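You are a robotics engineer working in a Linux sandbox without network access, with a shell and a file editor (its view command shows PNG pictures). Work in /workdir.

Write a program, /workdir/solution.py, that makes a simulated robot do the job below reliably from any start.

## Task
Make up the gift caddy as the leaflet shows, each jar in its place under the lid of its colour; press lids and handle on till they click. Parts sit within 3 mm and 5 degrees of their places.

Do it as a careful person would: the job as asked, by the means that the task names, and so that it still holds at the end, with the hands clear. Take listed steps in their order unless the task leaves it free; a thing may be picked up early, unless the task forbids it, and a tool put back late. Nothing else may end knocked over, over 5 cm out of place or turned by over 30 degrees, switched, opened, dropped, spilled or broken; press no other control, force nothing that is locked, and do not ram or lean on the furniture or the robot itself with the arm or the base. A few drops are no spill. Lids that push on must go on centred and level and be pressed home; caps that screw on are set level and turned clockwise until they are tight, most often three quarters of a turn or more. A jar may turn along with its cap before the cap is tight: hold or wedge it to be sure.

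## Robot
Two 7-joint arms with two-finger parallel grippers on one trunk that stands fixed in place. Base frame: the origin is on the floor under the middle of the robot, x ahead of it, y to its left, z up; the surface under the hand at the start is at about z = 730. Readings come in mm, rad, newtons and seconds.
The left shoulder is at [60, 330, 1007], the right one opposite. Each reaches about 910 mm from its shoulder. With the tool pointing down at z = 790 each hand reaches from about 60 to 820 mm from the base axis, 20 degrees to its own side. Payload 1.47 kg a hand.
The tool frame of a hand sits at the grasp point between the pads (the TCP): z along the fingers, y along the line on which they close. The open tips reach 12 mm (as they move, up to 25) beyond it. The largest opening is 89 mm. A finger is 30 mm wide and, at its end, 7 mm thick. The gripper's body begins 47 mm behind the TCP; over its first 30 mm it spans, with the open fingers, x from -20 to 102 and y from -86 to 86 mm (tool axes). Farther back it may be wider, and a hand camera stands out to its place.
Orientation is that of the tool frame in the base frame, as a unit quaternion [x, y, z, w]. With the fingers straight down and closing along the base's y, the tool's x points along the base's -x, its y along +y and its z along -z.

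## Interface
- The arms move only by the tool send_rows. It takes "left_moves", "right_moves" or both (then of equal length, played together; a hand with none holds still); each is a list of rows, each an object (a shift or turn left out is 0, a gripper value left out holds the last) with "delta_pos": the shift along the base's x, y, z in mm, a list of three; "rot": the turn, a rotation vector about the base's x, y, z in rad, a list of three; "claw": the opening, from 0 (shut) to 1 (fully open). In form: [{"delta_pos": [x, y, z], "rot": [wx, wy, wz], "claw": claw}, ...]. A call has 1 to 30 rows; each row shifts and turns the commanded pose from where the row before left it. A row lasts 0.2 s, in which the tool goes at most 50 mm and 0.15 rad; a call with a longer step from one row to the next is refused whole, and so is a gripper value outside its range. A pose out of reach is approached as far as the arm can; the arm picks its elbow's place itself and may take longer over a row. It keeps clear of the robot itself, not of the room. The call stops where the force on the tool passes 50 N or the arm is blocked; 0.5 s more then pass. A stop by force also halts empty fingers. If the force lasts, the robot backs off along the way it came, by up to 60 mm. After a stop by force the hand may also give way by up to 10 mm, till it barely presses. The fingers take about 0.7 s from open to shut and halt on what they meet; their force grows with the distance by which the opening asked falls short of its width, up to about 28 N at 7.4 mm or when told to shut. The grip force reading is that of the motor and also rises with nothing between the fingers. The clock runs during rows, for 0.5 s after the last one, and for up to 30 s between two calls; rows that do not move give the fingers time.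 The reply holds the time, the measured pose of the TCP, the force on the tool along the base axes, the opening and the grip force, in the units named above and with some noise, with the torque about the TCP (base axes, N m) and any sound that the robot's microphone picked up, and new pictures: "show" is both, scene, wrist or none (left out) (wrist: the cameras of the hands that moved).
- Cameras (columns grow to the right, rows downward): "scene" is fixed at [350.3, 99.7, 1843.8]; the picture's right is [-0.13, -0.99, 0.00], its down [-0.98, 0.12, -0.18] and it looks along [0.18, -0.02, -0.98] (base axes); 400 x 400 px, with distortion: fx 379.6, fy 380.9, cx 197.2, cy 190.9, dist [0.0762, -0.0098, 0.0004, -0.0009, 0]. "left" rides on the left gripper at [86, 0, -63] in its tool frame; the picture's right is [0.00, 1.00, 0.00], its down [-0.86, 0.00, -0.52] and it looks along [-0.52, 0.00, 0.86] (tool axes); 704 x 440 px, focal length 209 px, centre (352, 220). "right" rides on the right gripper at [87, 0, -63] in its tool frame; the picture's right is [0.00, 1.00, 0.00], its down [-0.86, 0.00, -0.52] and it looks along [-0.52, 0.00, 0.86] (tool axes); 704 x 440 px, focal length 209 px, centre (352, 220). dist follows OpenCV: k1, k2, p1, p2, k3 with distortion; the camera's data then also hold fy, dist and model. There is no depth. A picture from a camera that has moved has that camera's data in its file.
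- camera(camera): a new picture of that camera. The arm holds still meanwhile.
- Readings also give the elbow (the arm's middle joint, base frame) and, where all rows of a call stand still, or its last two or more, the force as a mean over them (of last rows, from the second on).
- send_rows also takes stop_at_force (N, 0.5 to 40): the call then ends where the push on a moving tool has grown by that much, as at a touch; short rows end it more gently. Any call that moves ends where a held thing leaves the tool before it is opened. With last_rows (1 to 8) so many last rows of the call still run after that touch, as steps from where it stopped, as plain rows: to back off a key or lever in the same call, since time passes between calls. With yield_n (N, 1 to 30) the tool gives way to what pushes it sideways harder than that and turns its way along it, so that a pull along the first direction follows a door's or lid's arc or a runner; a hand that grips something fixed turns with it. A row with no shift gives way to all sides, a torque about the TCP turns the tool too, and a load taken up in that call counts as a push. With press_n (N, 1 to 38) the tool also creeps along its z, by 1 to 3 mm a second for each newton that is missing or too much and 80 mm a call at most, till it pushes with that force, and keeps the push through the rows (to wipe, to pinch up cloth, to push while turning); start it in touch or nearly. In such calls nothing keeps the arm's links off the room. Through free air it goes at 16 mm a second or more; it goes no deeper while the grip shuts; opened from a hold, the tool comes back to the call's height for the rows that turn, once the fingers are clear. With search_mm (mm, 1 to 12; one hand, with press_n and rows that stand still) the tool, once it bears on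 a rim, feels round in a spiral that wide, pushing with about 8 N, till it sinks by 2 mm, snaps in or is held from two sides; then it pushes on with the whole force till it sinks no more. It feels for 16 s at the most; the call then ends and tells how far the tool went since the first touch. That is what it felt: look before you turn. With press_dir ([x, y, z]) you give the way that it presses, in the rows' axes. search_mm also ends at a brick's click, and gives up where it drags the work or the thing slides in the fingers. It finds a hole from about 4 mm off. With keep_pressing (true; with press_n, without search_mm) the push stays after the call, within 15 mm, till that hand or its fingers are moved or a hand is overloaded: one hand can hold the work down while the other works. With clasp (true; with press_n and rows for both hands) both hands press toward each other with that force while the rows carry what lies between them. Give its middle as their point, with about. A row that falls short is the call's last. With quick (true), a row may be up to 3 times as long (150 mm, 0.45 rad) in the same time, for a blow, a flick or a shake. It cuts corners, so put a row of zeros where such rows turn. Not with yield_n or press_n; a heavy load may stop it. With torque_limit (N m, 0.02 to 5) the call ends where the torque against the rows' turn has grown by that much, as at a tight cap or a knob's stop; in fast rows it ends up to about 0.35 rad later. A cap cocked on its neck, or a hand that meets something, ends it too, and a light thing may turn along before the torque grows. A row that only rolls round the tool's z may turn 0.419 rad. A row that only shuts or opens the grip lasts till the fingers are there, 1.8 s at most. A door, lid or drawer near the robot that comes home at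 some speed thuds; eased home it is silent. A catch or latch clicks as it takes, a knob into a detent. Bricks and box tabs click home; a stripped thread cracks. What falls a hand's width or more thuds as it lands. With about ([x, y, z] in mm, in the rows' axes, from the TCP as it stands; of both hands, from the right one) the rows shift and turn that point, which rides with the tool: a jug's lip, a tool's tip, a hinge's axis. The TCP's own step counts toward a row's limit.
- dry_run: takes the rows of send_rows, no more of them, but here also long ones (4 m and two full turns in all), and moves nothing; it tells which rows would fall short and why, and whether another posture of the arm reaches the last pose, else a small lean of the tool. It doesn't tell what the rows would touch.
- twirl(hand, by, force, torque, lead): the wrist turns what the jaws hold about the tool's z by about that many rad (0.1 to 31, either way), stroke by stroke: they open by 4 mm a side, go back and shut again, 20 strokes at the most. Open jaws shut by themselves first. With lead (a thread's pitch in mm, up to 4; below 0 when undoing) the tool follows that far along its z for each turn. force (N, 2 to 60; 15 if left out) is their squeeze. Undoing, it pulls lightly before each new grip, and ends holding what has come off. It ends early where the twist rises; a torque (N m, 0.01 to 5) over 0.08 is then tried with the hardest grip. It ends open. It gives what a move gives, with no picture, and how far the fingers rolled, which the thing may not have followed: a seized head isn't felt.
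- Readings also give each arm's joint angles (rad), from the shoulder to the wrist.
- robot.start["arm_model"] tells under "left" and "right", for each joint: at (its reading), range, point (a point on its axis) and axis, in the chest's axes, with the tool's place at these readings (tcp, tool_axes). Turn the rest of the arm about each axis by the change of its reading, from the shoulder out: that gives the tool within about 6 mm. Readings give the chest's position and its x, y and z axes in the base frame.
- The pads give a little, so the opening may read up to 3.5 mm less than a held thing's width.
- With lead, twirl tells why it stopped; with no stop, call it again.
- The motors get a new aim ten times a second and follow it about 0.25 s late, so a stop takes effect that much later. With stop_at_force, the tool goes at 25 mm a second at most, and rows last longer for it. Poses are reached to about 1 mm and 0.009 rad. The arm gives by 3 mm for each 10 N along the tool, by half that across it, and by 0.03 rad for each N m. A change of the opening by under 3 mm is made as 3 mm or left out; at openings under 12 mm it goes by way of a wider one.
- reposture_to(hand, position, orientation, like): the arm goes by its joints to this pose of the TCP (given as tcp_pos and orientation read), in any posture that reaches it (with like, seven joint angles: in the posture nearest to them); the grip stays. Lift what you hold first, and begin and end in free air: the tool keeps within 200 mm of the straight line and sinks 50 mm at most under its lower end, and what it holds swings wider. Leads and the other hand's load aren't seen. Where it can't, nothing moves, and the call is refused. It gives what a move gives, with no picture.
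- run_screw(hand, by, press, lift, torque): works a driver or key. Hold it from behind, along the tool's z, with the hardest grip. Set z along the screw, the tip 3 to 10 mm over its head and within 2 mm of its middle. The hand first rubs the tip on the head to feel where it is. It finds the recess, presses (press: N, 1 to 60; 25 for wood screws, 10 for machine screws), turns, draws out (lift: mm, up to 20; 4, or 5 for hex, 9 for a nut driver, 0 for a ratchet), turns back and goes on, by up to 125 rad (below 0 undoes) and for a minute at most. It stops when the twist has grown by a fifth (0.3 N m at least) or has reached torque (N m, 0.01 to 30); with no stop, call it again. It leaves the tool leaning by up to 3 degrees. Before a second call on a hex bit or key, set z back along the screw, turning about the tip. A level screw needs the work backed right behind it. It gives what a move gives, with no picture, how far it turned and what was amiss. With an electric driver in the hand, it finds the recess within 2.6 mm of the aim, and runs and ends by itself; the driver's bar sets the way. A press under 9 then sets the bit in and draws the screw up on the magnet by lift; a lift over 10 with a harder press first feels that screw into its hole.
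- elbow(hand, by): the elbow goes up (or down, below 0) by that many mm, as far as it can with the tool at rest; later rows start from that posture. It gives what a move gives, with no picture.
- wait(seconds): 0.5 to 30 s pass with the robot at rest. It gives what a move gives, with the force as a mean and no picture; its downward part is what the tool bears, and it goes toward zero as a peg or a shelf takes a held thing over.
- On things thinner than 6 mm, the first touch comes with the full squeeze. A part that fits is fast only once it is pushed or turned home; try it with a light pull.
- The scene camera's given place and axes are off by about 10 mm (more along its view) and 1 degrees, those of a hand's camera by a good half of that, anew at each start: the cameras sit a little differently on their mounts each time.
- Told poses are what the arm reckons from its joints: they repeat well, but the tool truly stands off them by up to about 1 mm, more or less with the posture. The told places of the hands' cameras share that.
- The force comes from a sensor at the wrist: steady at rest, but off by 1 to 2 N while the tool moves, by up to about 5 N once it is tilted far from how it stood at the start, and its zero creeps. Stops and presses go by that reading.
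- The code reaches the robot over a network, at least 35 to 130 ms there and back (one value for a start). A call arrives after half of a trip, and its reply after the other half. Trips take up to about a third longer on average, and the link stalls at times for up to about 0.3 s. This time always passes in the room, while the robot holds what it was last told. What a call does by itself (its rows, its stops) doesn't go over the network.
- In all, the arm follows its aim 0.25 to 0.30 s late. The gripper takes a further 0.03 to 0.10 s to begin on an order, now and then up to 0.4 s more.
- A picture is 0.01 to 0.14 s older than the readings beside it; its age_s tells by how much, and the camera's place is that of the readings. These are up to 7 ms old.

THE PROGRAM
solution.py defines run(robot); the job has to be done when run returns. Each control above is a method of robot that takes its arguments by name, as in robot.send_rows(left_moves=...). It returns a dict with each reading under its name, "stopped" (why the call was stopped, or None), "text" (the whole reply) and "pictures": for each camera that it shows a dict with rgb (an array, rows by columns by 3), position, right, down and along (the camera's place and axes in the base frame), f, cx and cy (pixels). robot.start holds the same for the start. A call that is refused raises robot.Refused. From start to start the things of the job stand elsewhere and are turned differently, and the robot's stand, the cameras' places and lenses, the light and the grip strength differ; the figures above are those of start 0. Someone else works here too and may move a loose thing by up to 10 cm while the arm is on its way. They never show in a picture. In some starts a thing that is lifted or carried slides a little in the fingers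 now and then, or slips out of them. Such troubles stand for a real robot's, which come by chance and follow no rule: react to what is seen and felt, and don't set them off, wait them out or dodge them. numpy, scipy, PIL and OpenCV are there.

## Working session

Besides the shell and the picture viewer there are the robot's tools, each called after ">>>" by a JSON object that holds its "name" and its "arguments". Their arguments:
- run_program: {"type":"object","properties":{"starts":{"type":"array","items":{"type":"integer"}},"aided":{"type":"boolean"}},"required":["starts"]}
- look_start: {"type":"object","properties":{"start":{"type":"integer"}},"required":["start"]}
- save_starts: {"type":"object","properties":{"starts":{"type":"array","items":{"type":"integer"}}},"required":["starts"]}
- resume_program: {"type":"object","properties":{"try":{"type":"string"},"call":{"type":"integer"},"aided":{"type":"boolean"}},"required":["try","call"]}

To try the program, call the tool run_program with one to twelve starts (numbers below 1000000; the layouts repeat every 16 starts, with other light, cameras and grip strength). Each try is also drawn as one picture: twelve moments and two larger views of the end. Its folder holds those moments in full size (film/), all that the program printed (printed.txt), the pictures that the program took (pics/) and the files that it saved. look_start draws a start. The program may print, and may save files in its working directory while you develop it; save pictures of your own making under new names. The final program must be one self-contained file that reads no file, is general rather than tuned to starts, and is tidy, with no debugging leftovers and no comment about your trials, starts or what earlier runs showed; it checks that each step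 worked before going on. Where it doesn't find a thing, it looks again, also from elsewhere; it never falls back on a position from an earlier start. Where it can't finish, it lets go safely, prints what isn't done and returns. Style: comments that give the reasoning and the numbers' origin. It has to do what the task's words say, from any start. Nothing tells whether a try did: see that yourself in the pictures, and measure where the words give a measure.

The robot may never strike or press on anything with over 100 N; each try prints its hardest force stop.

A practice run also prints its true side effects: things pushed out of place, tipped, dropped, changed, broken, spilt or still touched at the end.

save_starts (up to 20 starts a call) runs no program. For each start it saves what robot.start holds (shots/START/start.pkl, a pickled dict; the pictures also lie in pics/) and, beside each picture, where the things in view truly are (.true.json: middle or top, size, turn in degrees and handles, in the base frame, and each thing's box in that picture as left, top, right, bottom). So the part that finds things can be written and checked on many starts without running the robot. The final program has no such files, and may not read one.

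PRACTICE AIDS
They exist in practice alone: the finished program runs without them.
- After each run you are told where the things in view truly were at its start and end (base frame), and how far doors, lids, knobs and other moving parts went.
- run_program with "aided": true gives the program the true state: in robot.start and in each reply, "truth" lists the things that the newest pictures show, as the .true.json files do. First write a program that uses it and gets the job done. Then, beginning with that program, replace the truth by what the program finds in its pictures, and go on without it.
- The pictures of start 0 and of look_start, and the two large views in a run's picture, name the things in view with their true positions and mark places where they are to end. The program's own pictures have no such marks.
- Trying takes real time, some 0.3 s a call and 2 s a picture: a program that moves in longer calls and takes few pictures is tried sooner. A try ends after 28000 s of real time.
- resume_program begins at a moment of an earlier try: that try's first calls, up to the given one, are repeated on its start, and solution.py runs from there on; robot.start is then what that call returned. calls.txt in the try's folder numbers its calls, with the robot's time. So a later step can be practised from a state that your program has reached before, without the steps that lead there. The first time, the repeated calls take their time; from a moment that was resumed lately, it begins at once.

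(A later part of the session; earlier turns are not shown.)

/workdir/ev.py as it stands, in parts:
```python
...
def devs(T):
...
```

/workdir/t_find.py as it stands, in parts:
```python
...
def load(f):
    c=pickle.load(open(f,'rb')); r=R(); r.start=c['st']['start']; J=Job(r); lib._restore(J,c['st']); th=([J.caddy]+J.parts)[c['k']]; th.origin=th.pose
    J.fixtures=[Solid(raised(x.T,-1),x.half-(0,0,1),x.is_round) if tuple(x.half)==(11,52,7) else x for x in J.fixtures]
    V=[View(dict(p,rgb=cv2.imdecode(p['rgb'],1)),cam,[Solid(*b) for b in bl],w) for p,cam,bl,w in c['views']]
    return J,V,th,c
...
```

```bash
cd /workdir && cat src/70_arm.py src/75_table.py
```

```text
# ---------------------------------------------------------------- one arm

class Trouble(Exception):
    """A step did not work out."""


class Impasse(Trouble):
    """A step can't be done, so that trying it again is of no use."""


class Arm:
    """Moves one arm and keeps its latest readings. Every move starts from the measured pose, so
    what a stop or a sagging load did to the commanded pose never adds up."""

    FARTHEST, NEAREST = 637.0, 215.0     # shoulder to wrist, with some bend left in the elbow

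    def __init__(self, robot, side):
        self.robot, self.side, self.sign = robot, side, 1 if side == "left" else -1
        self.linkage = Linkage(robot.start, side)
        self.rest = pose((350, self.sign * 320, 980), tool_axes(0, 10))
        self.rest_joints = next(self.linkage.postures(self.rest))
        self.load, self.white, self.partner = None, None, None
        self.clicked, self.mishaps = False, 0       # since it has gripped its load
        self.note(robot.start)
        self.idle_force = self.force
        told = robot.start["pictures"][side]
        axes = Rotation.from_matrix(np.c_[told["right"], told["down"], told["along"]]).as_matrix()
        self.mount = inverse(self.pose) @ pose(told["position"], axes)

    def read(self, reply):
        self.note(reply)
        self.partner.note(reply)

    def note(self, reply):
        own = {key[len(self.side) + 1:]: value for key, value in reply.items() if key.startswith(self.side + "_")}
        self.pose = pose(own["tcp_pos"], Rotation.from_quat(own["orientation"]).as_matrix())
        self.force, self.joints = np.array(own["force"]), np.array(own["joint angles"])
        self.opening, self.stopped = own["opening"], reply["stopped"]
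        self.clicked |= "snap" in (reply.get("heard") or "")

    def send(self, rows, **options):
        for first in range(0, len(rows), 30):
            reply = self.robot.send_rows(**{self.side + "_moves": rows[first:first + 30]}, **options)
            self.read(reply)
            if self.stopped:
                break
        return reply

    def move(self, *goals, step=35.0, guard=None):
        """Goes straight from pose to pose, `step` mm a row; with a guard (N) only until it feels
        that much. Tells whether it went the whole way."""
        if all(steps_between(self.pose, goal, 2.5) == 1 for goal in goals) and not guard:
            return True
        rows = []
        for A, B in zip((self.pose, *goals), goals):
            count = steps_between(A, B, step)
            rows += [dict(delta_pos=list((B - A)[:3, 3] / count), rot=list(turn_between(A, B) / count))] * count
        self.send(rows, **({"stop_at_force": guard} if guard else {}))
        return not self.stopped

    def swing(self, goal, joints):
        """Goes by the joints, which also puts the elbow in its place. Tells whether it got there."""
        try:
            self.read(self.robot.reposture_to(hand=self.side, position=list(goal[:3, 3]), like=list(joints),
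                                              orientation=list(Rotation.from_matrix(goal[:3, :3]).as_quat())))
        except self.robot.Refused:
            return False
        return not self.stopped

    def grip(self, opening):
        if abs(opening - self.opening) > 1.5:
            self.send([dict(claw=min(1.0, opening / WIDE_OPEN))])

    def press(self, most, deepest):
        """Pushes straight down until it hears a click (True), or feels `most` N or has sunk by
        `deepest` mm (False), and eases off again.

        The arm gives about 1 mm for each newton, mostly at its shoulder. So the push is made as a
        turn about the shoulder, and what still pulls sideways is taken out from step to step;
        otherwise the hand would drag the work along."""
        anchor, lever = self.pose, self.pose[:3, 3] - self.linkage.shoulder
        turn = 3.5 * np.cross(UP, lever) / (lever[:2] @ lever[:2])
        total = np.r_[-(self.force - self.idle_force)[2] * UP, 0, 0, 0]
        while not self.clicked and total[2] > -2 * most - deepest:
            push, off = self.force - self.idle_force, (anchor - self.pose)[:3, 3]
            if push[2] > most or off[2] > deepest:
                break
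            shift = np.cross(turn, lever) + (0.7 * off + 0.12 * push) * (1, 1, 0)
            self.send([dict(delta_pos=list(shift), rot=list(turn))])
            total += np.r_[shift, turn]
            dbg("   press", self.force - self.idle_force, (self.pose - anchor)[:3, 3], self.clicked)
            if self.stopped:
                return self.clicked     # a stop eases off by itself
        # The hand stays as deep as it has sunk, or it would lift the work.
        total[2] += max(0, (anchor - self.pose)[2, 3] - 1)
        self.send([dict(delta_pos=list(-total[:3] / 4), rot=list(-total[3:] / 4))] * 4)
        return self.clicked

    def wipe(self, shift):
        """Goes along at 20 mm a second, pressing down with 5 N."""
        count = int(np.linalg.norm(shift) / 4)
        rows = [dict(delta_pos=[0, 0, 0])] * 4 + [dict(delta_pos=list(shift / count))] * count
        self.send(rows, press_n=5, press_dir=[0, 0, -1], yield_n=15)

    def picture(self):
        # A picture is up to 0.14 s older than its readings, so the hand first comes to rest.
        reply = self.send([dict(delta_pos=[0, 0, 0])] * 2, show="wrist")
        self.idle_force = self.force
        return reply["pictures"][self.side]

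    def view(self, picture, tool, hidden_by=()):
        own = [solid.placed(tool) for solid in fingers(self.opening) + HAND_BODY[:1]]
        return View(picture, tool @ self.mount, own + list(hidden_by), self.white)

    def reaches(self, T, spare=0):
        return self.NEAREST + spare < self.linkage.stretch(T) < self.FARTHEST - spare

    def bearing(self, place):
        """The direction (degrees) from the shoulder to a place."""
        out = place - self.linkage.shoulder
        return np.degrees(np.arctan2(out[1], out[0]))

    def bends(self, joints):
        """The arm's course from shoulder to hand as rows of point and radius, as the cameras see
        it. The housings of elbow and wrist stand out along their axes, to the arm's own side."""
        T, points, axes = self.linkage.forward(joints)
        elbow, wrist, out = points[3], points[5], self.sign * axes
        forearm = out[4] * np.sign(out[4] @ (wrist - elbow))
        return np.array([(*points[1], 62), (*elbow, 60), (*(elbow + 78 * out[3]), 66),
                         (*(wrist - 275 * forearm + 65 * out[3]), 48), (*(wrist - 250 * forearm), 48),
                         (*(wrist - 165 * forearm), 42), (*(wrist + 62 * out[5]), 42), (*wrist, 44),
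                         (*carry(T, -self.linkage.wrist_back * UP), 44), (*carry(T, -170 * UP), 44)])

    def links(self, joints):
        """The arm as a string of balls, no more than 35 mm apart."""
        bends = self.bends(joints)
        return np.vstack([np.linspace(a, b, int(np.linalg.norm(b - a) / 35) + 2) for a, b in zip(bends, bends[1:])])

    def hand(self, T=None):
        return [solid.placed(self.pose if T is None else T) for solid in fingers(self.opening) + HAND_BODY + [HAND_CAMERA]]

    def solids(self, at_rest=False):
        T, joints = (self.rest, self.rest_joints) if at_rest else (self.pose, self.joints)
        bends = self.bends(joints)
        return self.hand(T) + [tube(a[3] + 10, a[:3], b[:3]) for a, b in zip(bends, bends[1:])]

    def skin(self, slide=0):
        """The hand with what it holds, in the tool frame; the load also as if it had slid down."""
        held = [carry(inverse(self.pose) @ raised(self.load.pose, -by), self.load.kind.shape.skin)
                for by in {0, slide} if self.load]
        return np.vstack([hand_skin(round(self.opening))] + held)


# ---------------------------------------------------------------- what stands where

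# The leaflet's plan of the jars, back row first and from left to right, in the caddy's frame.
CELLS = dict(red=(36, 72), yellow=(36, 0), green=(36, -72), pink=(-36, 72), blue=(-36, 0), orange=(-36, -72))
LID_HOME = 60.0         # a closed lid's underside above the jar's
LIDS_TOP = FLOOR + LID_HOME + LID_HEIGHT
CARD_FALL = 8.0         # the card slides the last mm by itself, where the lids leave no room for a finger
HANDLE_HOME = 10.0

# Where the left camera goes to see the table (place, yaw, tilt, roll); the right one mirrors it.
# The turns about all three axes are what reveals the camera's mount.
SURVEY = [((560, 250, 1090), 0, 30, 0), ((700, 260, 1060), 0, 48, 0), ((620, 100, 1070), -45, 25, 15),
          ((520, 120, 1050), -90, 10, 0), ((560, 330, 1050), 55, 15, -15), ((480, 200, 1080), -20, 38, -18),
          ((600, 60, 1020), -10, 5, 0)]
TOP = (270, -620), (1010, 720)      # the corners of the part of the table where the kit is laid out
WHOLE_TOP = (190, -620), (1010, 720)    # a jar can roll right up to the front edge

TUMBLING = dict(x=4, y=4, z=4, roll=8, pitch=4, yaw=4)      # the spans of a fit in all freedoms


def overviews(arm, offset=(0, 0, 0)):
    """The tool's poses for a look over the table."""
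    return [pose(np.add(place, offset) * (1, arm.sign, 1) - axes @ CAMERA_AT, axes) for place, yaw, tilt, roll in SURVEY
            for axes in [tool_axes(arm.sign * yaw, tilt, arm.sign * roll)]]


def search(plan, shape, base, levels, yaws, count):
    """The likeliest poses of a shape, each fitted to the views, with its support."""
    spans = dict(x=5, y=5, yaw=3) if len(yaws) > 1 else dict(x=5, y=5)
    return [fit(shape, T, plan.views, spans) for T in plan.places_for(shape, base, levels, yaws, count)]


class Table:
    """The arms, the kit and all that is in their way."""

    def __init__(self, robot):
        self.robot, self.arms = robot, [Arm(robot, "left"), Arm(robot, "right")]
        self.arms[1].partner, self.arms[0].partner = self.arms
        self.caddy = Thing("caddy", CADDIES)
        self.dividers = [Thing("long divider", LONG, standing(0, 0, FLOOR, 90), "pale"),
                         Thing("first short divider", SHORT, standing(0, 36, FLOOR), "pale"),
                         Thing("second short divider", SHORT, standing(0, -36, FLOOR), "pale")]
        self.jars = [Thing(f"{colour} jar", JARS, standing(*cell, FLOOR), colour) for colour, cell in CELLS.items()]
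        self.lids = [Thing(f"{jar.colour} lid", LIDS, raised(jar.seat, LID_HOME), jar.colour) for jar in self.jars]
        self.card = Thing("card", CARDS, standing(-78.5, 0, POCKET_FLOOR, -90))
        self.handle = Thing("handle", HANDLES, standing(0, 0, HANDLE_HOME, 90), "red")
        self.parts = [*self.dividers, *self.jars, *self.lids, self.card, self.handle]
        self.fixtures, self.ground = [], []

    def solids(self, *but):
        """All that is known to stand there, but for some things and whatever rides with them."""
        things = [thing for thing in [self.caddy] + self.parts
                  if thing.local is not None and thing not in but and thing.parent not in but]
        return self.fixtures + [solid for thing in things for solid in thing.solids()]

    def obstacles(self, arm, *but, other_rests=False):
        return self.solids(arm, *but) + arm.partner.solids(other_rests) + self.ground

    def look(self, arm):
        return arm.view(arm.picture(), arm.pose, arm.partner.hand())

    def survey(self):
        """Finds the cameras' mounts and everything on the table; if need be, from more places."""
        views, points = [], []
        # The left elbow may begin right next to the wall; that way it only draws away from it.
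        left = self.arms[0]
        T, joints = left.linkage.leaned(left.joints, 12)
        if joints is not None:
            left.swing(T, joints)
        for arm in self.arms[::-1]:
            arm.swing(arm.rest, arm.rest_joints)
            arm.grip(WIDE_OPEN)
        # What is still faint after a second round will be seen from nearer before it is gripped.
        for offset, least in (((0, 0, 0), SURE + 0.04), ((-70, -30, -20), SURE - 0.06)):
            for arm in self.arms:
                pictures, tools = [], []
                for T in overviews(arm, offset):
                    if any(arm.swing(T, joints) for joints in arm.linkage.postures(T)):
                        pictures.append(arm.picture())
                        tools.append(arm.pose)
                arm.swing(arm.rest, arm.rest_joints)
                arm.mount, seen = calibrate(pictures, tools, arm.mount)
                arm.white = white_of(map(arm.view, pictures, tools))
                points.append(seen)
                views += map(arm.view, pictures, tools)
            plan = Plan(views, *TOP)
            missing = self.identify(plan, least)
            if not missing:
                self.fixtures += LEAFLET.at(find_leaflet(np.vstack(points), views, self.caddy.pose[:3, 3]))
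                self.add_wall(find_wall(plan))
                self.ground = [Clutter(plan, self.solids()), box((200, 1200), (-1500, 1500), (TABLE - 40, TABLE))]
                return
        raise Trouble("can't find the " + ", ".join(missing))

    def add_wall(self, wall):
        self.fixtures.append(wall)
        for arm in self.arms:
            arm.linkage.leftmost = wall.T[1, 3] - wall.half[1] - 170

    def identify(self, plan, least):
        """Finds the kit in a plan of the whole table, and tells what lacks the least support."""
        views, base, missing = plan.views, TABLE + STAND_FLOOR, []
        for thing in self.parts:
            thing.local = None

        def best(name, found):
            T, support = max(found, key=lambda pair: pair[1], default=(pose(), 0))
            dbg(name, T[:3, 3], round(yaw_of(T), 1), round(support, 2))
            if support < least:
                missing.append(name)
            return T

        self.caddy.put(CADDIES.right_way(best("caddy", search(plan, CADDY, TABLE, (RIM,), range(0, 180, 3), 3)), views))
        # A flat part alone looks like any straight edge, so each is searched for with its stand.
        filled = sum((shape.moved(slot) for shape, slot in RACK_SLOTS), RACK)
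        rack = best("dividers", search(plan, filled, base, (40, -2), range(0, 360, 3), 3))
        for divider, (shape, slot) in zip(self.dividers, RACK_SLOTS):
            divider.put(fit(shape, rack @ slot, views, dict(x=8, y=2, yaw=1))[0])
        self.handle.put(best("handle", search(plan, HANDLE + HANDLE_STAND, base, (BAR, 35.5, -2), range(0, 180, 3), 3)))
        self.fixtures = RACK.at(rack) + HANDLE_STAND.at(self.handle.pose)
        # The card has play in its stand, so it is fitted once more by itself.
        stands = search(plan, CARD + CARD_STAND, base, (68, 14.5, -4), range(0, 180, 6), 12)
        card = best("card", [fit(CARD, T, views, dict(x=3, y=3), CARD_STAND.at(T)) for T, _ in stands if self.has_room(CARD, T)])
        self.card.put(CARDS.right_way(card, views))
        self.fixtures += CARD_STAND.at(card)
        for things in (self.jars, self.lids):
            kind = things[0].kind
            found = [T for T, support in search(plan, kind.shape, TABLE, kind.levels, (0,), 16)
                     if support > least and self.has_room(kind.shape, T)]
            tints = [tint_at(kind.paint, T, views, kind.shape.at(T)) for T in found]
            errors = np.array([[mismatch(tint, thing.colour) for tint in tints] for thing in things])
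            named = {i: j for i, j in zip(*linear_sum_assignment(errors)) if errors[i, j] < 1}
            for i, thing in enumerate(things):
                if i in named:
                    thing.put(found[named[i]])
                else:
                    missing.append(thing.name)
            dbg([(thing.colour, *thing.pose[:2, 3].round().astype(int).tolist()) for thing in things if thing.local is not None])
        return missing

    def fitted(self, thing, views, spans, frame=None, guess=None, kind=None):
        """A thing's pose as new views show it, and its support. The fit starts from its known pose
        and the spans count in a level frame there, unless others are given."""
        guess = thing.pose if guess is None else guess
        frame = standing(*guess[:3, 3], yaw_of(guess)) if frame is None else frame
        local = inverse(frame) @ guess
        riders = [solid for part in self.parts if part.parent is thing for solid in part.kind.shape.at(guess @ part.local)]
        T, support = fit((kind or thing.kind).shape.moved(local), frame, views, spans, self.solids(thing) + riders)
        return T @ local, support

    def refit(self, thing, views, spans):
        """Corrects a thing's pose from new views, and tells whether they bear it out."""
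        T, support = self.fitted(thing, views, spans)
        dbg(f"  fit {thing.name}: {support:.2f}", (T - thing.pose)[:3, 3], np.degrees(turn_between(thing.pose, T)), truth=(thing, T))
        # Faint edges, such as a clear jar's from above, will do if they are just where expected.
        seen = support > (FAINT if np.linalg.norm((T - thing.pose)[:3, 3]) < 2 else thing.kind.sure)
        if seen:
            thing.put(T, thing.parent)
        return seen

    def has_room(self, shape, T, *but):
        """Whether a shape at T rests on something and is a thing of its own, not some known thing
        seen again: a clear jar's foot looks much like a lid, and the caddy's wall like a divider."""
        points = carry(T, shape.skin[:, :3])
        gaps = np.min([solid.distance(points) for solid in self.solids(*but)], axis=0)
        height = points[:, 2].min() - TABLE
        # A divider is only 4 mm thick, and may lie face to face with something.
        apart = np.percentile(gaps, 75) > 3 if shape in (LONG_DIVIDER, SHORT_DIVIDER) else np.median(gaps) > 5
        return apart and height > -12 and min(gaps.min(), height) < 10

    def sightings(self, thing, views, guesses, spans, astray):
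        """Support and pose for those guesses at a thing that the views bear out."""
        def possible(T):
            tint = thing.colour and tint_at(kind.paint, T, views, kind.shape.at(T) + self.solids(thing))
            # In the caddy's shade a divider takes on the dark wood's hue.
            return ((not thing.colour or mismatch(tint, thing.colour) < 1 + 0.25 * (thing in self.dividers))
                    and self.has_room(kind.shape, T, thing, *astray))

        for T in guesses:
            kind = thing.upright_kind.when(T)
            if possible(T):
                for _ in range(2):
                    frame = T @ pose(kind.shape.edges[:, :3].mean(axis=0))
                    T, support = self.fitted(thing, views, spans, frame if spans is TUMBLING else pose(frame[:3, 3]), T, kind)
                dbg("  candidate", thing.name, T[:3, 3], T[:3, 2], round(support, 2), truth=(thing, T))
                if support > SURE and possible(T):
                    yield support, kind.right_way(T, views)

    def standing_still(self, thing, plan, astray):
        """The sightings of a thing that has only been moved."""
        kind = thing.upright_kind
        base = TABLE + STAND_FLOOR * (thing in (self.card, self.handle))
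        guesses = plan.places_for(kind.shape, base, kind.levels, (0,) if kind.is_round else range(0, 180, 3), 40)
        if thing is self.card and thing.origin is not None:
            # Any straight edge looks like its top, but it can stand only in its stand or in the pocket.
            homes = thing.origin, self.caddy.pose @ thing.seat
            guesses = [T for T in guesses if any(np.linalg.norm((T - home)[:3, 3]) < 25 for home in homes)]
        return list(self.sightings(thing, plan.views, guesses, dict(x=6, y=6, yaw=4), astray))

    def in_cells(self, jar, views):
        """The sightings of a jar that has dropped into a free cell, either way up. The wood tinges
        its label there, so the crackers have to tell the colour."""
        for cell in (self.caddy.pose @ other.seat for other in self.jars if other is jar or not other.done):
            if mismatch(tint_at(CRACKERS, cell, views, self.solids(jar)), jar.colour) < 1:
                for guess in (cell, cell @ swung(X, 180, JAR_HEIGHT / 2 * UP)):
                    T, support = self.fitted(jar, views, dict(x=7, y=7), cell, guess, JARS.when(guess))
                    dbg("  in cell", T[:3, 3], round(support, 2), truth=(jar, T))
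                    if support > SURE:
                        yield support, T

    def tumbled(self, thing, plan, astray):
        """The sightings of a thing that may have fallen in any way. Those fits that are free to tilt
        count a little less, and less still where they leave some of the colour uncovered."""
        kind = thing.upright_kind
        outline = Silhouette(kind.paint, thing.colour, plan.views, self.solids(thing, *astray))
        # Shade and shine shift a hue by up to 30 degrees, and some crackers are as pale as the dividers.
        alike = [part for part in self.jars + self.lids + [self.handle] if abs(COLOURS[part.colour][0] - COLOURS[thing.colour][0]) < 30]
        for part in alike + (self.dividers + self.jars) * (thing in self.dividers):
            if part is not thing:
                outline.discount(carry(part.pose, part.kind.shape.skin[:, :3]))
        for _ in range(3):
            guesses = outline.search(plan.corner, plan.places[-1, -1])
            best, most = guesses[0], max(1e-6, outline.score(guesses[0]))
            dbg("  scores", best[:3, 3], np.round([100 * outline.score(T) / most for T in guesses]))
            # The colour doesn't tell up from down, nor where the handle's legs are.
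            rolls = range(0, 360, 10) if thing is self.handle else (0, 180)
            guesses = [T @ swung(X, roll, outline.middle) for T in guesses[:12 // len(rolls) or 1] for roll in rolls]
            found = [(support - 1.08 + outline.score(T) / most, T)
                     for support, T in self.sightings(thing, plan.views, guesses, TUMBLING, astray)]
            # Most likely it rests squarely, on one of its ends or sides: on the table, or across the rack.
            if kind.is_round:
                turns, levels = [np.eye(3), spin(X, 180)] + [spin(UP, yaw) @ spin(Y, 90) for yaw in range(0, 180, 30)], [0]
            else:
                turns = [spin(UP, yaw_of(best)) @ spin(X, roll) for roll in range(0, 360, 90)]
                levels = [0, STAND_FLOOR + RACK_POSTS] * (thing in self.dividers)
            rests = [kind.shape.resting(axes, TABLE + level) for axes in turns for level in levels]
            guesses = [shifted(T, carry(best - T, outline.middle) * (1, 1, 0)) for T in rests]
            for support, T in self.sightings(thing, plan.views, guesses, dict(x=10, y=10, yaw=15 if kind.is_round else 3), astray):
                if kind.is_round or clearance(carry(T, kind.shape.skin), self.solids(thing, *astray)) > -1.5:
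                    found.append((support, T))
            if found:
                break
            outline.discount(carry(best, kind.paint[:, :3]))
        return found

    def locate(self, thing, plan, *astray):
        """The best sighting of a thing in a plan, in a list that is empty if there is none."""
        def weighed(merit, T):
            # Crackers show edges everywhere, but their saturation is about 0.3, a label's 0.5 and more.
            label = tint_at(JARS.paint, T, plan.views, JAR.at(T) + self.solids(thing)) if thing in self.jars else 1
            return merit * min(1, abs(label) / 0.5), T

        found = [] if thing in self.dividers else self.standing_still(thing, plan, astray)
        if thing in self.jars:
            found += self.in_cells(thing, plan.views)
        if thing.colour and not any(weighed(*seen)[0] > SURE + 0.15 for seen in found):
            found += self.tumbled(thing, plan, astray)
        found = sorted(itertools.starmap(weighed, found), key=lambda seen: seen[0])
        dbg("  merits", thing.name, [round(float(merit), 2) for merit, _ in found[-5:]], truth=(thing, found[-1][1]) if found else None)
        return [(merit, T) for merit, T in found[-1:] if merit > 0]
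```

```bash
cd /workdir && cat src/80_planning.py
```

```text
# ---------------------------------------------------------------- planning

RISE = 45.0     # things are reached and left by at least this much of straight way up
SLIDE = 20.0    # about as far as a thing can slide down between the pads and still be held
# Where one hand can hold a thing for the other to take: between the shoulders, above all else.
MEETINGS = [standing(x, y, TABLE + 210) @ turn for x, y in ((560, -40), (560, 40), (620, 0)) for turn in ANY_WAY[::2]]
DRAG = 50.0     # a stroke of the fingertips; after a longer one they would run off a rolling jar
HOVER = SLIDE + 8       # how far above its surroundings a load waits for the last look


def strain(arm, T, opening, obstacles, spare):
    """How awkward it is for the hand to come straight down to T; infinite if it can't, with some
    mm and degrees to spare."""
    twist = abs(wrapped(yaw_of(T) - arm.bearing(T[:3, 3])))
    lean = 180 - tilt_of(T)
    # The last joint turns by 172 degrees either way; a leaning hand's camera meets the arm sooner.
    if twist + spare > (168 if lean < 10 else 133) or not (arm.reaches(T, spare) and arm.reaches(backed(T, RISE), spare)):
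        return np.inf
    # A hand on its side comes from where its shoulder is, or it would cross the other arm.
    if abs(T[2, 1]) > 0.7 and T[:3, 2] @ unit(T[:3, 3] - arm.linkage.shoulder) < 0.7:
        return np.inf
    gap = 12.0
    for height in (0, 15, RISE):
        gap = clearance(carry(backed(T, height), hand_skin(opening)), obstacles, gap)
        if gap < 0.1 + spare / 3:
            return np.inf
    return 14 / gap + twist / 45 + lean / 12 + max(0, arm.linkage.stretch(raised(T, RISE)) - 590) / 10


def easiest(arm, poses, grasp, opening, obstacles, count, spare=3):
    """The easiest few of a thing's poses at which the hand can hold it by this grasp, with their strain."""
    rated = sorted(((strain(arm, T @ grasp, opening, obstacles, spare), T) for T in poses), key=lambda pair: pair[0])
    fitting = ((cost, T) for cost, T in rated if cost < np.inf
               and any(clearance(arm.links(q), obstacles) > spare for q in arm.linkage.postures(T @ grasp)))
    return list(itertools.islice(fitting, count))


def can_close(T, kind, obstacles):
    """Whether nothing else stands between the fingers when they come to grip a thing."""
    return all(clearance(carry(T, hand_skin(opening)), obstacles, 1) > 0 for opening in range(kind.width, kind.gaps[0], 6))


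def drawn_in(arm, T, by=0):
    """T, drawn toward the table's front middle by some mm, or as far as the arm's reach demands."""
    inward = unit(np.r_[300 - T[0, 3], -T[1, 3], 0])
    return shifted(T, inward * max(by, 1.3 * (arm.linkage.stretch(T) + 2 - arm.FARTHEST)))


def straight(arm, joints, *poses):
    """The joints every 25 mm on a straight way from pose to pose; None if the arm can't follow."""
    way = [joints]
    for A, B in zip(poses, poses[1:]):
        for share in np.linspace(0, 1, steps_between(A, B, 25) + 1)[1:]:
            way.append(arm.linkage.follow(way[-1], between(A, B, share)))
            if way[-1] is None:
                return None
    return way


@dataclasses.dataclass
class Way:
    up: list                # the poses up to where the hand crosses over
    down: list              # the poses from where it has crossed
    joints: np.ndarray      # the arm's joints when it has crossed
    swings: bool            # whether it crosses by the joints rather than in a straight line
    then: list              # the poses to which it can go on


def route(arm, joints, start, goal, skin, obstacles, swings, then=(), like=None):
    """The lowest clear way from start to goal that goes up, across and down, and from which the arm
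    can go straight on to some further poses; None if there is none. A swing by the joints gets more
    room, since its way is less exactly known, and must keep a load upright; it ends in a posture
    like the given joints, else in one of the usual ones."""
    margin = 22 if swings else 9

    def tools(way):
        return [arm.linkage.forward(q)[0] for q in way]

    def gap(way):
        return min(clearance(carry(T, skin), obstacles) for T in tools(way))

    def room(way):
        return min(clearance(arm.links(q), obstacles) for q in way)

    def crossings(q, A, B):
        if not swings:
            yield straight(arm, q, A, B)
            return
        for end in arm.linkage.postures(B) if like is None else (straight(arm, like, goal, B) or [])[-1:]:
            way = list(np.linspace(q, end, int(np.abs(end - q).max() / 0.04) + 2))
            if not arm.load or all(T[2, :3] @ start[2, :3] > 0.93 for T in tools(way)):
                yield way

    for inset, rise in itertools.product((0, 60, 130), (0, 15, 30, 50, 75, 100, 130, 165, 200, 240)):
        level = min(start[2, 3], goal[2, 3]) + rise
        up, down = ([raised(T, min(RISE, height)), drawn_in(arm, raised(T, height), inset)]
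                    for T in (start, goal) for height in [max(0, level - T[2, 3])])
        if min(clearance(carry(T, skin), obstacles) for T in (up[1], down[1])) < margin:
            continue
        lifting = straight(arm, joints, start, up[0])
        rising = lifting and straight(arm, lifting[-1], *up)
        for crossing in crossings(rising[-1], up[1], down[1]) if rising else ():
            sinking = crossing and gap(crossing) > margin - 2 and straight(arm, crossing[-1], down[1], down[0])
            ending = sinking and straight(arm, sinking[-1], down[0], goal, *then)
            if (ending and gap(rising[1:] + sinking) > 0
                    and room(lifting + rising + crossing + sinking + ending) > min(0, room([joints]) - 2)):
                return Way(up, [down[1], down[0], goal], crossing[-1], swings, then)
    return None


@dataclasses.dataclass
class Choice:
    """How to take a thing."""
    arm: Arm
    kind: Kind
    grasp: np.ndarray       # the tool's pose in the thing's frame ...
    turn: np.ndarray        # ... after this turn of the thing, which leaves it the same
    joints: np.ndarray      # the posture in which the arm comes above it
    goal: np.ndarray        # the pose that it can then be brought to


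def outlook(target, bearing, slope, distance):
    """The tool's pose from which its camera sees the target along a bearing, at `slope` degrees
    from straight down. The target then shows in the upper half of the picture, clear of the fingers."""
    ray, axes = tool_axes(bearing, slope)[:, 2], tool_axes(bearing, slope + 8)
    return pose(target - distance * ray - axes @ CAMERA_AT, axes)


def outlooks(arm, target, aside):
    """Poses for a look at a target, the best first: steeply from the front, or flatly from some
    degrees aside, which shows heights."""
    return [outlook(target, arm.bearing(target) + aside * share, slope, distance)
            for share in (1, 0.5) for slope in ((35, 25, 15) if aside else (15, 28, 40)) for distance in (290, 350)]
```

```bash
cd /workdir && grep -E "miss" runs/031_start38/dbg.txt; awk '$1>=340' runs/031_start38/dbg.txt | grep -v -E "candidate|scores|merits|cost" | cut -c1-200 | head -50; grep -E "miss" runs/031_start45/dbg.txt
```

```text
197   409   miss [-0.1  0.7  0. ] True  ERR [ 0.1  1.8  0. ]
220   445   miss [-1.2 -0.2  0. ] True  ERR [-1.   0.3  0. ]
255   496   miss [ 0.8  1.1  0. ] True  ERR [-0.4  0.1  0. ]
261   505   miss [-0.8  0.4  0. ] True  ERR [-2.4 -0.9  0. ]
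281   541   miss [ 0.9  0.9  0. ] True  ERR [ 0.4  0.4  0. ]
302   576   miss [-1.6  1.1 -0. ] True  ERR [-1.6  1.3  0. ]
308   586   miss [ 0.9  0.9 -0. ] True  ERR [ 0.3  1.5  0. ]
314   595   miss [ 0.3  0.4 -0. ] True  ERR [ 0.4  1.3  0. ]
332   626   miss [ 1.9  1.5 -0. ] True
338   636   miss [-0.4  0.3 -0. ] True
343   645   fit card: 0.79 [-0.1 -0.5  0. ] [ 0.   0.   0.6]  ERR [ 0.4  0.6  0. ]
345   649   gripped 3.9 [-0.5 -0.  -0. ] [-2.9  0.3  0.6]
352   662   in hand 2 0.63 0.79 SLID [-0.  -0.2  0.8]  ERR [ 0.4  0.3  0.7]
352   662   held  ERR [ 0.2 -0.4  1.5]
352   662   fit caddy: 0.84 [-0.3  0.7  0. ] [ 0.   0.   0.3]  ERR [ 0.7 -0.   0. ]
354   671   entered True [ 1.9  1.5  7. ] [ 0.1 -0.1 -0.2]
355   672   flush [-0.1  1.7  7.5] [-2.6 -3.   1.2] False
356   679   level [ 0.4  2.   1.1] [-4.4 -2.3  1.9] False
357   680   lowered [ 1.4 -0.6 -0.2] [-0.8 -3.4  0.9] False
361   684   fit caddy: 0.82 [ 0.1  0.5  0. ] [ 0.   0.  -0.1]  ERR [-0.2  0.5  0. ]
361   684   fit card: 0.66 [ 0.2 -0.9  0.8] [-0.1  0.2  0. ]  ERR [ 0.1 -0.7  0.8]
367   696   fit handle: 0.59 [-0.5  0.4  0. ] [ 0.   0.   0.1]
369   700   gripped 16.1 [-0.6 -0.   0.2] [-0.4 -0.3  0.9]
375   713   in hand 2 0.66 0.73 SLID [ 0.5  2.6  1.3]
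375   713   held
375   713   fit handle: 0.75 [ 0.1 -0.1  0.1] [-0.   0.1  0. ]
375   713   fit caddy: 0.82 [-0.   0.6  0. ] [ 0.   0.   0.1]  ERR [-0.2  1.   0. ]
378   719   lowered [ 0.1  0.1  3.5] [-0.6 -0.3  1.5] True
379   720    press [-0.8  0.7  4.1] [-0.2 -0.6  0. ] False
380   721    [heard] snap
380   721    press [ 0.   1.2  7.1] [-0.5  0.  -1.1] True
386   731 cpu 65
201   420   miss [-1.4  0.4 -0. ] True  ERR [-1.4  0.5  0. ]
207   430   miss [ 0. -0. -0.] True  ERR [ 0.3 -0.4  0. ]
227   464   miss [ 0.6  1.1  0. ] True  ERR [ 0.4  0.4  0. ]
245   500   miss [ 2.5  1.6  0. ] True  ERR [ 2.5  0.9  0. ]
251   509   miss [-0.  -0.6  0. ] True  ERR [ 0.7 -1.4  0. ]
271   543   miss [ 0.8  1.4 -0. ] True  ERR [ 0.3  1.   0. ]
277   552   miss [ 0.7  0.2 -0. ] True  ERR [ 0.2  0.   0. ]
324   637   miss [ 0.3 -0.  -0. ] True  ERR [ 0. -0.  0.]
346   672   miss [ 1.5  1.3 -0. ] True
352   682   miss [-0.7 -0.1 -0. ] True
```

```bash
cd /workdir && python ev.py 02[0-4] 01[5-9] | cut -c1-200 | tail -70
```

```text
017_start0 15  
017_start10 15 gifc[-2.5 -0.7  0. ] 
017_start11 15 oraj[1.6 1.3 0. ] 
017_start12 15 gifc[127.2 244.7   0. ] yell[ -10.8 -220.1  -66. ] grel[-189.5 -120.6  -66. ] pinl[-244.3 -305.2  -66. ] blul[ -30.2 -240.9  -66. ] 
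017_start13 15 grej[ 1.  -2.7  0. ] pinj[-1.3 -2.4  0. ] grel[ 1.  -2.7  0. ] pinl[-1.3 -2.4  0. ] 
017_start14 15 gifc[ 99.7 219.7   0. ] blul[ 260.5 -241.8  -66. ] 
017_start15 15 gifc[193.4 219.3   0. ] yell[-208.5 -311.8  -66. ] grel[-337.6   62.5  -66. ] pinl[ -38.3 -393.2  -66. ] blul[ 108.3 -215.7  -66. ] 
017_start2 15  
017_start3 15  
017_start4 15  
017_start6 15 grej[ 97. 401.  -6.] pinj[-285.4   76.3   -6. ] bluj[-53.8 205.7  -6. ] oraj[-229.6  408.7   -6. ] gifc[104.6 265.3   0. ] ...
017_start9 15  
018_start17 15 lond[-32.6 -13.3   3. ] shod[-268.9  -50.7   -2. ] shod[-230.1  -41.    -2. ] redj[-30.8 267.3  -6. ] yelj[-175.9  313.4   -6. ] ...
018_start18 15 yelj[ 0.9 -3.   0. ] yell[ 0.9 -3.   0. ] 
018_start21 15  
018_start22 15 grej[ 0.9 -1.9  0. ] grel[ 0.9 -1.9  0. ] 
018_start23 15 yelj[ 1.4 -2.   0. ] pinj[-0.7 -2.8  0. ] bluj[ 2.  -0.8  0. ] yell[ 1.4 -2.   0. ] pinl[-0.7 -2.8  0. ] ...
018_start24 15 pinj[ 2.  -1.2  0. ] pinl[ 2.  -1.2  0. ] 
018_start25 15 grej[7.8 7.5 0. ] pinj[-248.1  210.8   -6. ] bluj[-203.5  153.2   -6. ] oraj[-37.5 264.6  -6. ] gifc[119.3 249.8   0. ] ...
018_start26 15 oraj[3. 1. 0.] 
018_start27 15 lond[ 0.1 -0.   2. ] shod[-0.1 -0.1  3. ] shod[0.1 1.1 2. ] redj[-5.6 -3.6  1. ] yelj[ 66.9 -85.6 -13. ] ...
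018_start28 15 lond[16.1 -0.2 22. ] shod[-237.     2.6  -22. ] shod[18.9  0.1 22. ] redj[-60.4 138.   -6. ] yelj[-322.2  196.2   -6. ] ...
018_start30 15  
018_start31 15 oraj[-1.7 -1.2  0. ] 
019_start17 15  
019_start19 15 pinj[ 1.7 -3.   0. ] bluj[2.9 1.1 0. ] pinl[ 1.7 -3.   0. ] blul[2.9 1.1 0. ] 
019_start25 15 redj[-368.  -165.7  -14. ] yelj[-105.7  346.6   -6. ] grej[ 44.8 414.9  -6. ] pinj[-159.3  205.8   -6. ] bluj[-201.5  153.7   -6. ] ...
019_start27 15 pinj[4.6 0.4 0. ] pinl[4.6 0.4 0. ] 
019_start28 15 gifc[126.2 245.2   0. ] blul[4.4 4.3 6. ] 
019_start30 15 grej[1.9 1.5 0. ] gifc[100.3 212.7   0. ] grel[1.9 1.5 0. ] blul[ 267.5 -272.4  -66. ] 
020_start17 15 yelj[-122.7  266.3  -14. ] grej[-228.7  202.1   -6. ] pinj[-291.7   28.6   -6. ] bluj[-116.4  246.8   -6. ] oraj[-217.9  320.    -6. ] ...
020_start19 15 yelj[ 2.  -0.9  0. ] yell[ 2.  -0.9  0. ] 
020_start25 15  
020_start27 15 oraj[0.6 1.9 0. ] 
020_start28 15 shod[-225.3    7.7   -2. ] shod[-140.5   23.7   -8. ] redj[-83.7 142.6  -6. ] yelj[-345.2  196.2   -6. ] grej[-23.4 401.5  -6. ] ...
020_start30 15 shod[-210.9  -65.    -2. ] shod[-186.5  -59.5   -8. ] redj[-239.    48.6   -6. ] yelj[-310.7  245.3   -6. ] grej[-97.6 364.1  -6. ] ...
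021_start19 15 lond[-94.7 -15.6 -12. ] shod[-206.7   16.5   -2. ] shod[-166.7   17.2   -2. ] redj[134.  161.1  -6. ] yelj[-306.3   16.4   -6. ] ...
021_start21 15 shod[-228.2   28.9  -16. ] redj[118.1 276.3  -6. ] yelj[-15.1 340.6  -6. ] grej[-355.2  352.5   -6. ] pinj[-41.2 147.3  -6. ] ...
021_start28 15 lond[-141.6  -20.5   10. ] shod[-225.3    7.7   -2. ] shod[-185.5   11.9   -2. ] redj[-83.7 142.6  -6. ] yelj[-345.2  196.2   -6. ] ...
021_start30 15 lond[ 0.  -7.2 20. ] shod[-235.1  -71.5  -16. ] shod[-92.2 -44.6  -7. ] redj[-238.5   50.8   -6. ] yelj[-310.3  247.5   -6. ] ...
022_start16 15 bluj[1.  1.8 0. ] blul[1.  1.8 0. ] 
022_start17 15  
022_start20 15 lond[-134.    2.   -2.] shod[-214.  -34.   -2.] shod[-174.  -34.   -2.] redj[-13. 145.  -6.] yelj[-110.  196.   -6.] ...
022_start25 15 yelj[-54.6 356.9  -6. ] grej[-179.1  204.    -6. ] pinj[-159.4  206.8   -6. ] bluj[-201.6  154.7   -6. ] oraj[-36.2 266.1  -6. ] ...
022_start28 15  
022_start29 15 pinj[7.2 6.1 0. ] pinl[7.2 6.1 0. ] 
022_start30 15  
022_start32 15  
023_start20 15 yelj[-324.8 -130.    -6. ] grej[-68.8 401.5  -6. ] pinj[-266.6   17.8   -6. ] bluj[-87.3 300.   -6. ] oraj[-311.1  359.1   -6. ] ...
023_start25 15 yelj[-343.1   23.2   -6. ] grej[ 43.7 415.8  -6. ] pinj[-160.4  206.6   -6. ] bluj[-202.6  154.6   -6. ] oraj[-37.2 266.   -6. ] ...
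023_start33 15 redj[ 13.9 244.2 -14. ] yelj[-114.1  293.6   -6. ] grej[-231.3  200.7   -6. ] pinj[-293.8   24.9   -6. ] bluj[-121.1  246.2   -6. ] ...
023_start34 15 redj[-52.3 295.9 -14. ] yelj[-164.3  259.2  -14. ] grej[-393.8  340.4   -6. ] pinj[-289.   -72.7   -6. ] bluj[-139.   117.3   -6. ] ...
023_start35 15 redj[281.2 150.6 -14. ] yelj[-302.3   12.4   -6. ] grej[-173.6  221.7   -6. ] pinj[-204.4   64.9   -6. ] bluj[ 30.8 300.   -6. ] ...
024_start16 15 gifc[171.5 242.5   0. ] redl[-1.4 -0.8 10. ] yell[  91.  -290.8  -66. ] grel[-157.6 -112.8  -66. ] pinl[-273.4 -182.2  -66. ] ...
024_start19 15 redj[ 82.  101.2 -11. ] yelj[-302.3   14.4   -6. ] grej[-173.7  223.7   -6. ] pinj[-204.5   66.9   -6. ] bluj[ 30.7 302.   -6. ] ...
024_start21 15 gifc[172.8 244.6   0. ] grel[-37.8 -67.7 -46. ] pinl[-142.4 -229.3  -66. ] blul[ 186.1 -223.   -66. ] 
024_start22 15 oraj[-2.4  0.7  0. ] gifc[103.4 264.7   0. ] redl[  73.3 -175.8  -66. ] yell[-363.4 -285.6  -66. ] grel[-386.5   24.2  -66. ] ...
024_start27 15 gifc[142.6 263.4   0. ] pinl[-249.4 -129.6  -66. ] blul[ 197.7 -194.7  -66. ] 
```

```bash
cd /workdir && cat > tmp/stat.py <<'EOF'
import sys,glob,pickle,os,numpy as np
sys.path.insert(0,'.')
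from ev import devs
np.set_printoptions(precision=2,suppress=True)
R={}
for d in sorted(sum((glob.glob(f'runs/{p}*') for p in sys.argv[1:]),[])):
    if not os.path.exists(d+'/end_truth.pkl'): continue
    D=devs(pickle.load(open(d+'/end_truth.pkl','rb')))
    if D is None or max(np.linalg.norm(x) for n,x in D)>20: continue
    for n,x in D: R.setdefault(n,[]).append(x)
for n,v in R.items():
    if n[-1]=='l': continue
    v=np.array(v); print(n,len(v),'mean',v.mean(0),'sd',v.std(0),'max',np.linalg.norm(v,axis=1).max().round(1))
J=np.vstack([v for n,v in R.items() if n[-1]=='j']); print('jars',len(J),J.mean(0),J.std(0),np.sort(np.linalg.norm(J,axis=1))[-8:])
EOF
python tmp/stat.py 031; python tmp/stat.py 020 022
```

```text
lond 8 mean [ 0.55 -0.27  0.  ] sd [0.52 0.48 0.  ] max 1.2
shod 16 mean [ 0.68 -0.14  0.  ] sd [0.41 0.45 0.  ] max 1.5
redj 8 mean [ 0.37 -0.36  0.  ] sd [0.67 0.68 0.  ] max 1.6
yelj 8 mean [ 0.19 -0.12  0.  ] sd [0.34 0.79 0.  ] max 2.2
grej 8 mean [0.6  0.16 0.  ] sd [0.85 0.6  0.  ] max 2.2
pinj 8 mean [0.17 0.03 0.  ] sd [0.37 0.6  0.  ] max 1.3
bluj 8 mean [0.75 0.12 0.  ] sd [0.95 0.67 0.  ] max 2.5
oraj 8 mean [ 0.62 -0.07  0.  ] sd [0.39 0.55 0.  ] max 1.2
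gifc 8 mean [-0.03 -0.21  0.  ] sd [0.78 0.7  0.  ] max 1.5
jars 48 [ 0.45 -0.04  0.  ] [0.68 0.68 0.  ] [1.39 1.51 1.63 1.69 1.89 2.17 2.21 2.46]
lond 9 mean [0.26 0.01 0.  ] sd [0.42 0.39 0.  ] max 1.2
shod 18 mean [0.65 0.   0.  ] sd [0.46 0.29 0.  ] max 1.4
redj 9 mean [ 0.15 -0.06  0.  ] sd [0.42 0.51 0.  ] max 0.9
yelj 9 mean [0.35 0.06 0.  ] sd [0.91 0.84 0.  ] max 2.2
grej 9 mean [0.53 0.01 0.  ] sd [0.75 0.69 0.  ] max 1.8
pinj 9 mean [0.96 0.74 0.  ] sd [2.27 1.91 0.  ] max 9.4
bluj 9 mean [0.54 0.57 0.  ] sd [0.32 0.77 0.  ] max 2.0
oraj 9 mean [0.31 0.2  0.  ] sd [0.57 1.02 0.  ] max 1.9
gifc 9 mean [-0.01  0.1   0.  ] sd [0.67 0.73 0.  ] max 1.6
jars 54 [0.47 0.26 0.  ] [1.12 1.1  0.  ] [1.68 1.69 1.83 1.84 1.95 2.02 2.22 9.43]
```

```bash
cd /workdir && python tl.py 022_start29; grep -n -B6 -A3 -E "miss" runs/022_start29/dbg.txt | grep -E "pink|miss" | cut -c1-200; cat runs/022_start29/printed.txt; awk 'length>130 {print FILENAME": "FNR": "length}' src/*.py
```

```text
022_start29 86:slid | 401 t769 cpu 63
111:202   408   miss [-0.1 -1.4 -0. ] True  ERR [-0.2  0.5  0. ]
114:208   418   miss [-0.4  0.8 -0. ] True  ERR [-0.2  1.8  0. ]
131:229   454   miss [-2.5  0.8  0. ] True  ERR [-2.4 -0.   0. ]
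134:235   464   miss [-0.9 -0.8  0. ] True  ERR [-0.4 -1.9  0. ]
149:253   497   miss [-1.3  0.7 -0. ] True  ERR [-1.   1.4  0. ]
152:259   506   miss [ 0.7 -0.1 -0. ] True  ERR [ 1.1  0.6  0. ]
153-259   506 pink lid: left cost 7.5 tilt 0 x 0 yaw -45 -> -45 [ 0.9  0.4  0.   2.1 -0.   0.7  0.1]
154-262   513   fit pink lid: 0.70 [ 0.6  0.4  0. ] [ 0.  0.  0.]  ERR [ 1.1  0.3  0. ]
169-279   540   fit pink lid: 0.63 [ 7.5  4.6  0. ] [ 0.  0. -0.]  ERR [ 0.3  1.8  0. ]
170:279   540   miss [-7.6 -4.5  0. ] True  ERR [-7.3 -2.7  0. ]
172-282   545   fit pink lid: 0.70 [ 0.6  0.1  0. ] [ 0.  0.  0.]  ERR [ 0.7  0.9  0. ]
173:282   545   miss [-8.2 -4.6  0. ] True  ERR [-7.5 -3.7  0. ]
175-285   550   fit pink lid: 0.65 [-0.1  0.2  0. ] [ 0.  0.  0.]  ERR [ 0.6  1.2  0. ]
176:285   550   miss [-8.1 -4.8  0. ] True  ERR [-7.5 -3.6  0. ]
178-288   554   fit pink lid: 0.69 [-0.2  0.1  0. ] [ 0.  0.  0.]  ERR [ 0.5  1.1  0. ]
179:288   554   miss [-7.9 -4.9  0. ] True  ERR [-7.4 -3.8  0. ]
200:318   618   miss [-0.5  1.7 -0. ] True  ERR [-0.5  3.   0. ]
203:324   627   miss [-0.4 -0.8 -0. ] True  ERR [-0.5  0.9  0. ]
220:344   662   miss [ 0.2 -1.9 -0. ] True
223:350   671   miss [ 0.1 -0.2 -0. ] True
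401 t769 cpu 63
src/62_reading.py: 22: 131
src/65_things.py: 119: 136
src/75_table.py: 156: 133
src/75_table.py: 219: 136
src/75_table.py: 240: 131
src/75_table.py: 261: 136
src/90_job.py: 67: 148
src/90_job.py: 149: 132
src/90_job.py: 251: 137
src/90_job.py: 271: 137
src/90_job.py: 411: 151
```

```bash
cd /workdir && cp -r src old/src_031 && awk 'length>120 && $0 !~ /dbg\(/ {print FILENAME":"FNR": "$0}' src/*.py | sed 's/src\///; s/_[a-z]*.py//' | cut -c1-175; cat ed.py
```

```text
35:34:              + [box((s * 40, s * 62), (-52, 52), (0, RACK_POSTS)) for s in (1, -1)], [rectangle((-65, 65), (-55, 55), -2)])
40:47:     return pose((x, 0, level + PAD_WIDTH / 2 * abs(slant) - aside * slant) - axes @ (-aside, 0, tip_length(width)), axes)
50:58:         return cv2.resize(cv2.erode(depths.reshape(rows // 4, -1), None), (columns, rows), interpolation=cv2.INTER_NEAREST)
60:46:         rows = [shape.edges[(np.abs(shape.edges[:, 2] - level) < 1) & (np.abs(shape.edges[:, 5]) < 0.7)] for level in levels]
62:15:     return max((np.median(lookup(view.smooth, view.project(spots[view.shows(spots)])), axis=0) for view in views), key=sum)
62:22:     tints = np.concatenate([view.tints(points)[view.shows(points, solids) & ((unit(view.eye - points) * facing).sum(axis=1) > 0.2)]
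62:85:             places, turns = places[tries] + turns.apply(steps[:, :3]), turns * Rotation.from_rotvec(steps[:, 3:] / levers)
62:130:         spots = carry(T, [(radius * c, radius * s, LID_HEIGHT * (facing > 0)) for c, s in ring(40) for radius in (12, 19, 23)])
62:181:         return np.hypot(lookup(self.room, (points[:, :2] - self.corner) / Plan.CELL), np.maximum(points[:, 2] - self.TOP, 0))
65:73:     return [pinch(x, level, yaw, tilt, width) for x, level, tilt, yaw in itertools.product(offsets, levels, tilts, yaws)]
65:91: HANDLES = Kind(HANDLE, (BAR,), 16, (50, 40), pinches((0, -25), [BAR - 19], (0, 15, 30, 45, 55, 65, 72), 16), BOTH_WAYS, half=123,
65:94:                                             for grasp in pinches((-34, 34), [18], (-8, -4, 0, 4, 8), 6, (0, 180))], half=134,
65:101:         dict(lies=lies, levels=(), turns=[pose()], grasps=[pose(where * UP, lies.T) @ grasp for grasp in grasps]), **changes))
65:119: can_fall(JARS, spin(Y, 90), 38, pinches((0, -12), [-15], (0, -10, -20, -32, -44, 15, 30), 54, (0, 180)), shape=LYING_JAR, gaps=(74, 68),
65:122: can_fall(JARS.fallen, spin(X, 180), JAR_HEIGHT, pinches([0], [RIM - FLOOR + 2], (0, 30, 46, 58, 67, -25), 54), shape=UPTURNED_JAR,
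70:142:         return [solid.placed(self.pose if T is None else T) for solid in fingers(self.opening) + HAND_BODY + [HAND_CAMERA]]
75:125:         card = best("card", [fit(CARD, T, views, dict(x=3, y=3), CARD_STAND.at(T)) for T, _ in stands if self.has_room(CARD, T)])
75:149:         riders = [solid for part in self.parts if part.parent is thing for solid in part.kind.shape.at(guess @ part.local)]
75:186:                     T, support = self.fitted(thing, views, spans, frame if spans is TUMBLING else pose(frame[:3, 3]), T, kind)
75:219:         alike = [part for part in self.jars + self.lids + [self.handle] if abs(COLOURS[part.colour][0] - COLOURS[thing.colour][0]) < 30]
75:234:                 turns, levels = [np.eye(3), spin(X, 180)] + [spin(UP, yaw) @ spin(Y, 90) for yaw in range(0, 180, 30)], [0]
75:240:             for support, T in self.sightings(thing, plan.views, guesses, dict(x=10, y=10, yaw=15 if kind.is_round else 3), astray):
80:19:     if twist + spare > (168 if lean < 10 else 133) or not (arm.reaches(T, spare) and arm.reaches(backed(T, RISE), spare)):
80:42:     return all(clearance(carry(T, hand_skin(opening)), obstacles, 1) > 0 for opening in range(kind.width, kind.gaps[0], 6))
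90:67:             return seen.mean() * (0.3 + abs(unit(target - eye) @ thing.parent.pose[:3, 1])) / np.linalg.norm(target - eye) * (eye[2] - TABLE) ** 0.5
90:75:         return sorted((arm for arm in self.arms if not arm.load), key=lambda arm: np.linalg.norm(place - arm.linkage.shoulder))
90:137:         tries = (self.best_choice(thing, kind, arms, start, goals, aside) for aside in ((0, 5, -5) if kind.is_round else (0,)))
90:149:                 puts = takes and easiest(arm, [goal @ turn for goal in goals for turn in kind.turns], grasp, kind.gaps[1], after, 3)
90:162:                         route(arm, arm.rest_joints, arm.rest, above, hand_skin(kind.gaps[0]), before, True, [A @ grasp], joints)):
90:177:         fitting = ([T for T in group if thing.upright_kind.is_round or clearance(carry(T, skin), solids) > 20] for group in poses)
90:244:         gaps = {part: clearance(skin, part.solids(), 90) for part in self.parts if part is not thing and not part.parent}
90:251:             self.move_aside(part, lambda T: clearance(skin, part.kind.shape.at(T), 100) == 100) for part in near) or self.drag(thing, -1)
90:271:             choice = self.take_by(thing, lambda start: self.choose(thing, start, self.free_spots(thing, thing.kind.righted, 3)), failure)
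90:309:                 self.take_by(thing, functools.partial(self.to_place, thing), f"no hand can take the {thing.name} to its place")
90:409:         slid = max((self.fitted(thing, views, dict(x=7, z=7, pitch=7), pads, T) for T in guesses), key=lambda pair: pair[1])
90:484:         yaws = [-8] + [yaw for yaw in (0, -16, 8, -24, 16, 24, -156, 156, -164, 164) if abs(wrapped(yaw + 8)) < left - 5]
90:642:                 self.set_down(arm, self.free_spots(thing, arm.mishaps < 2 and thing.kind.righted or thing.kind.rests, 4))
def sub(f,a,b,n=1):
    import glob
    f=glob.glob(f'src/{f.replace("src/","")}*')[0]; s=open(f).read()
    assert s.count(a)>=1,('missing',f,a[:60]); assert n!=1 or s.count(a)==1,('many',f,a[:60])
    open(f,'w').write(s.replace(a,b))
def between(f,a,b,new):
    import glob
    f=glob.glob(f'src/{f.replace("src/","")}*')[0]; s=open(f).read(); i=s.index(a); j=s.index(b,i) if b else len(s)
    open(f,'w').write(s[:i]+new+s[j:])
```

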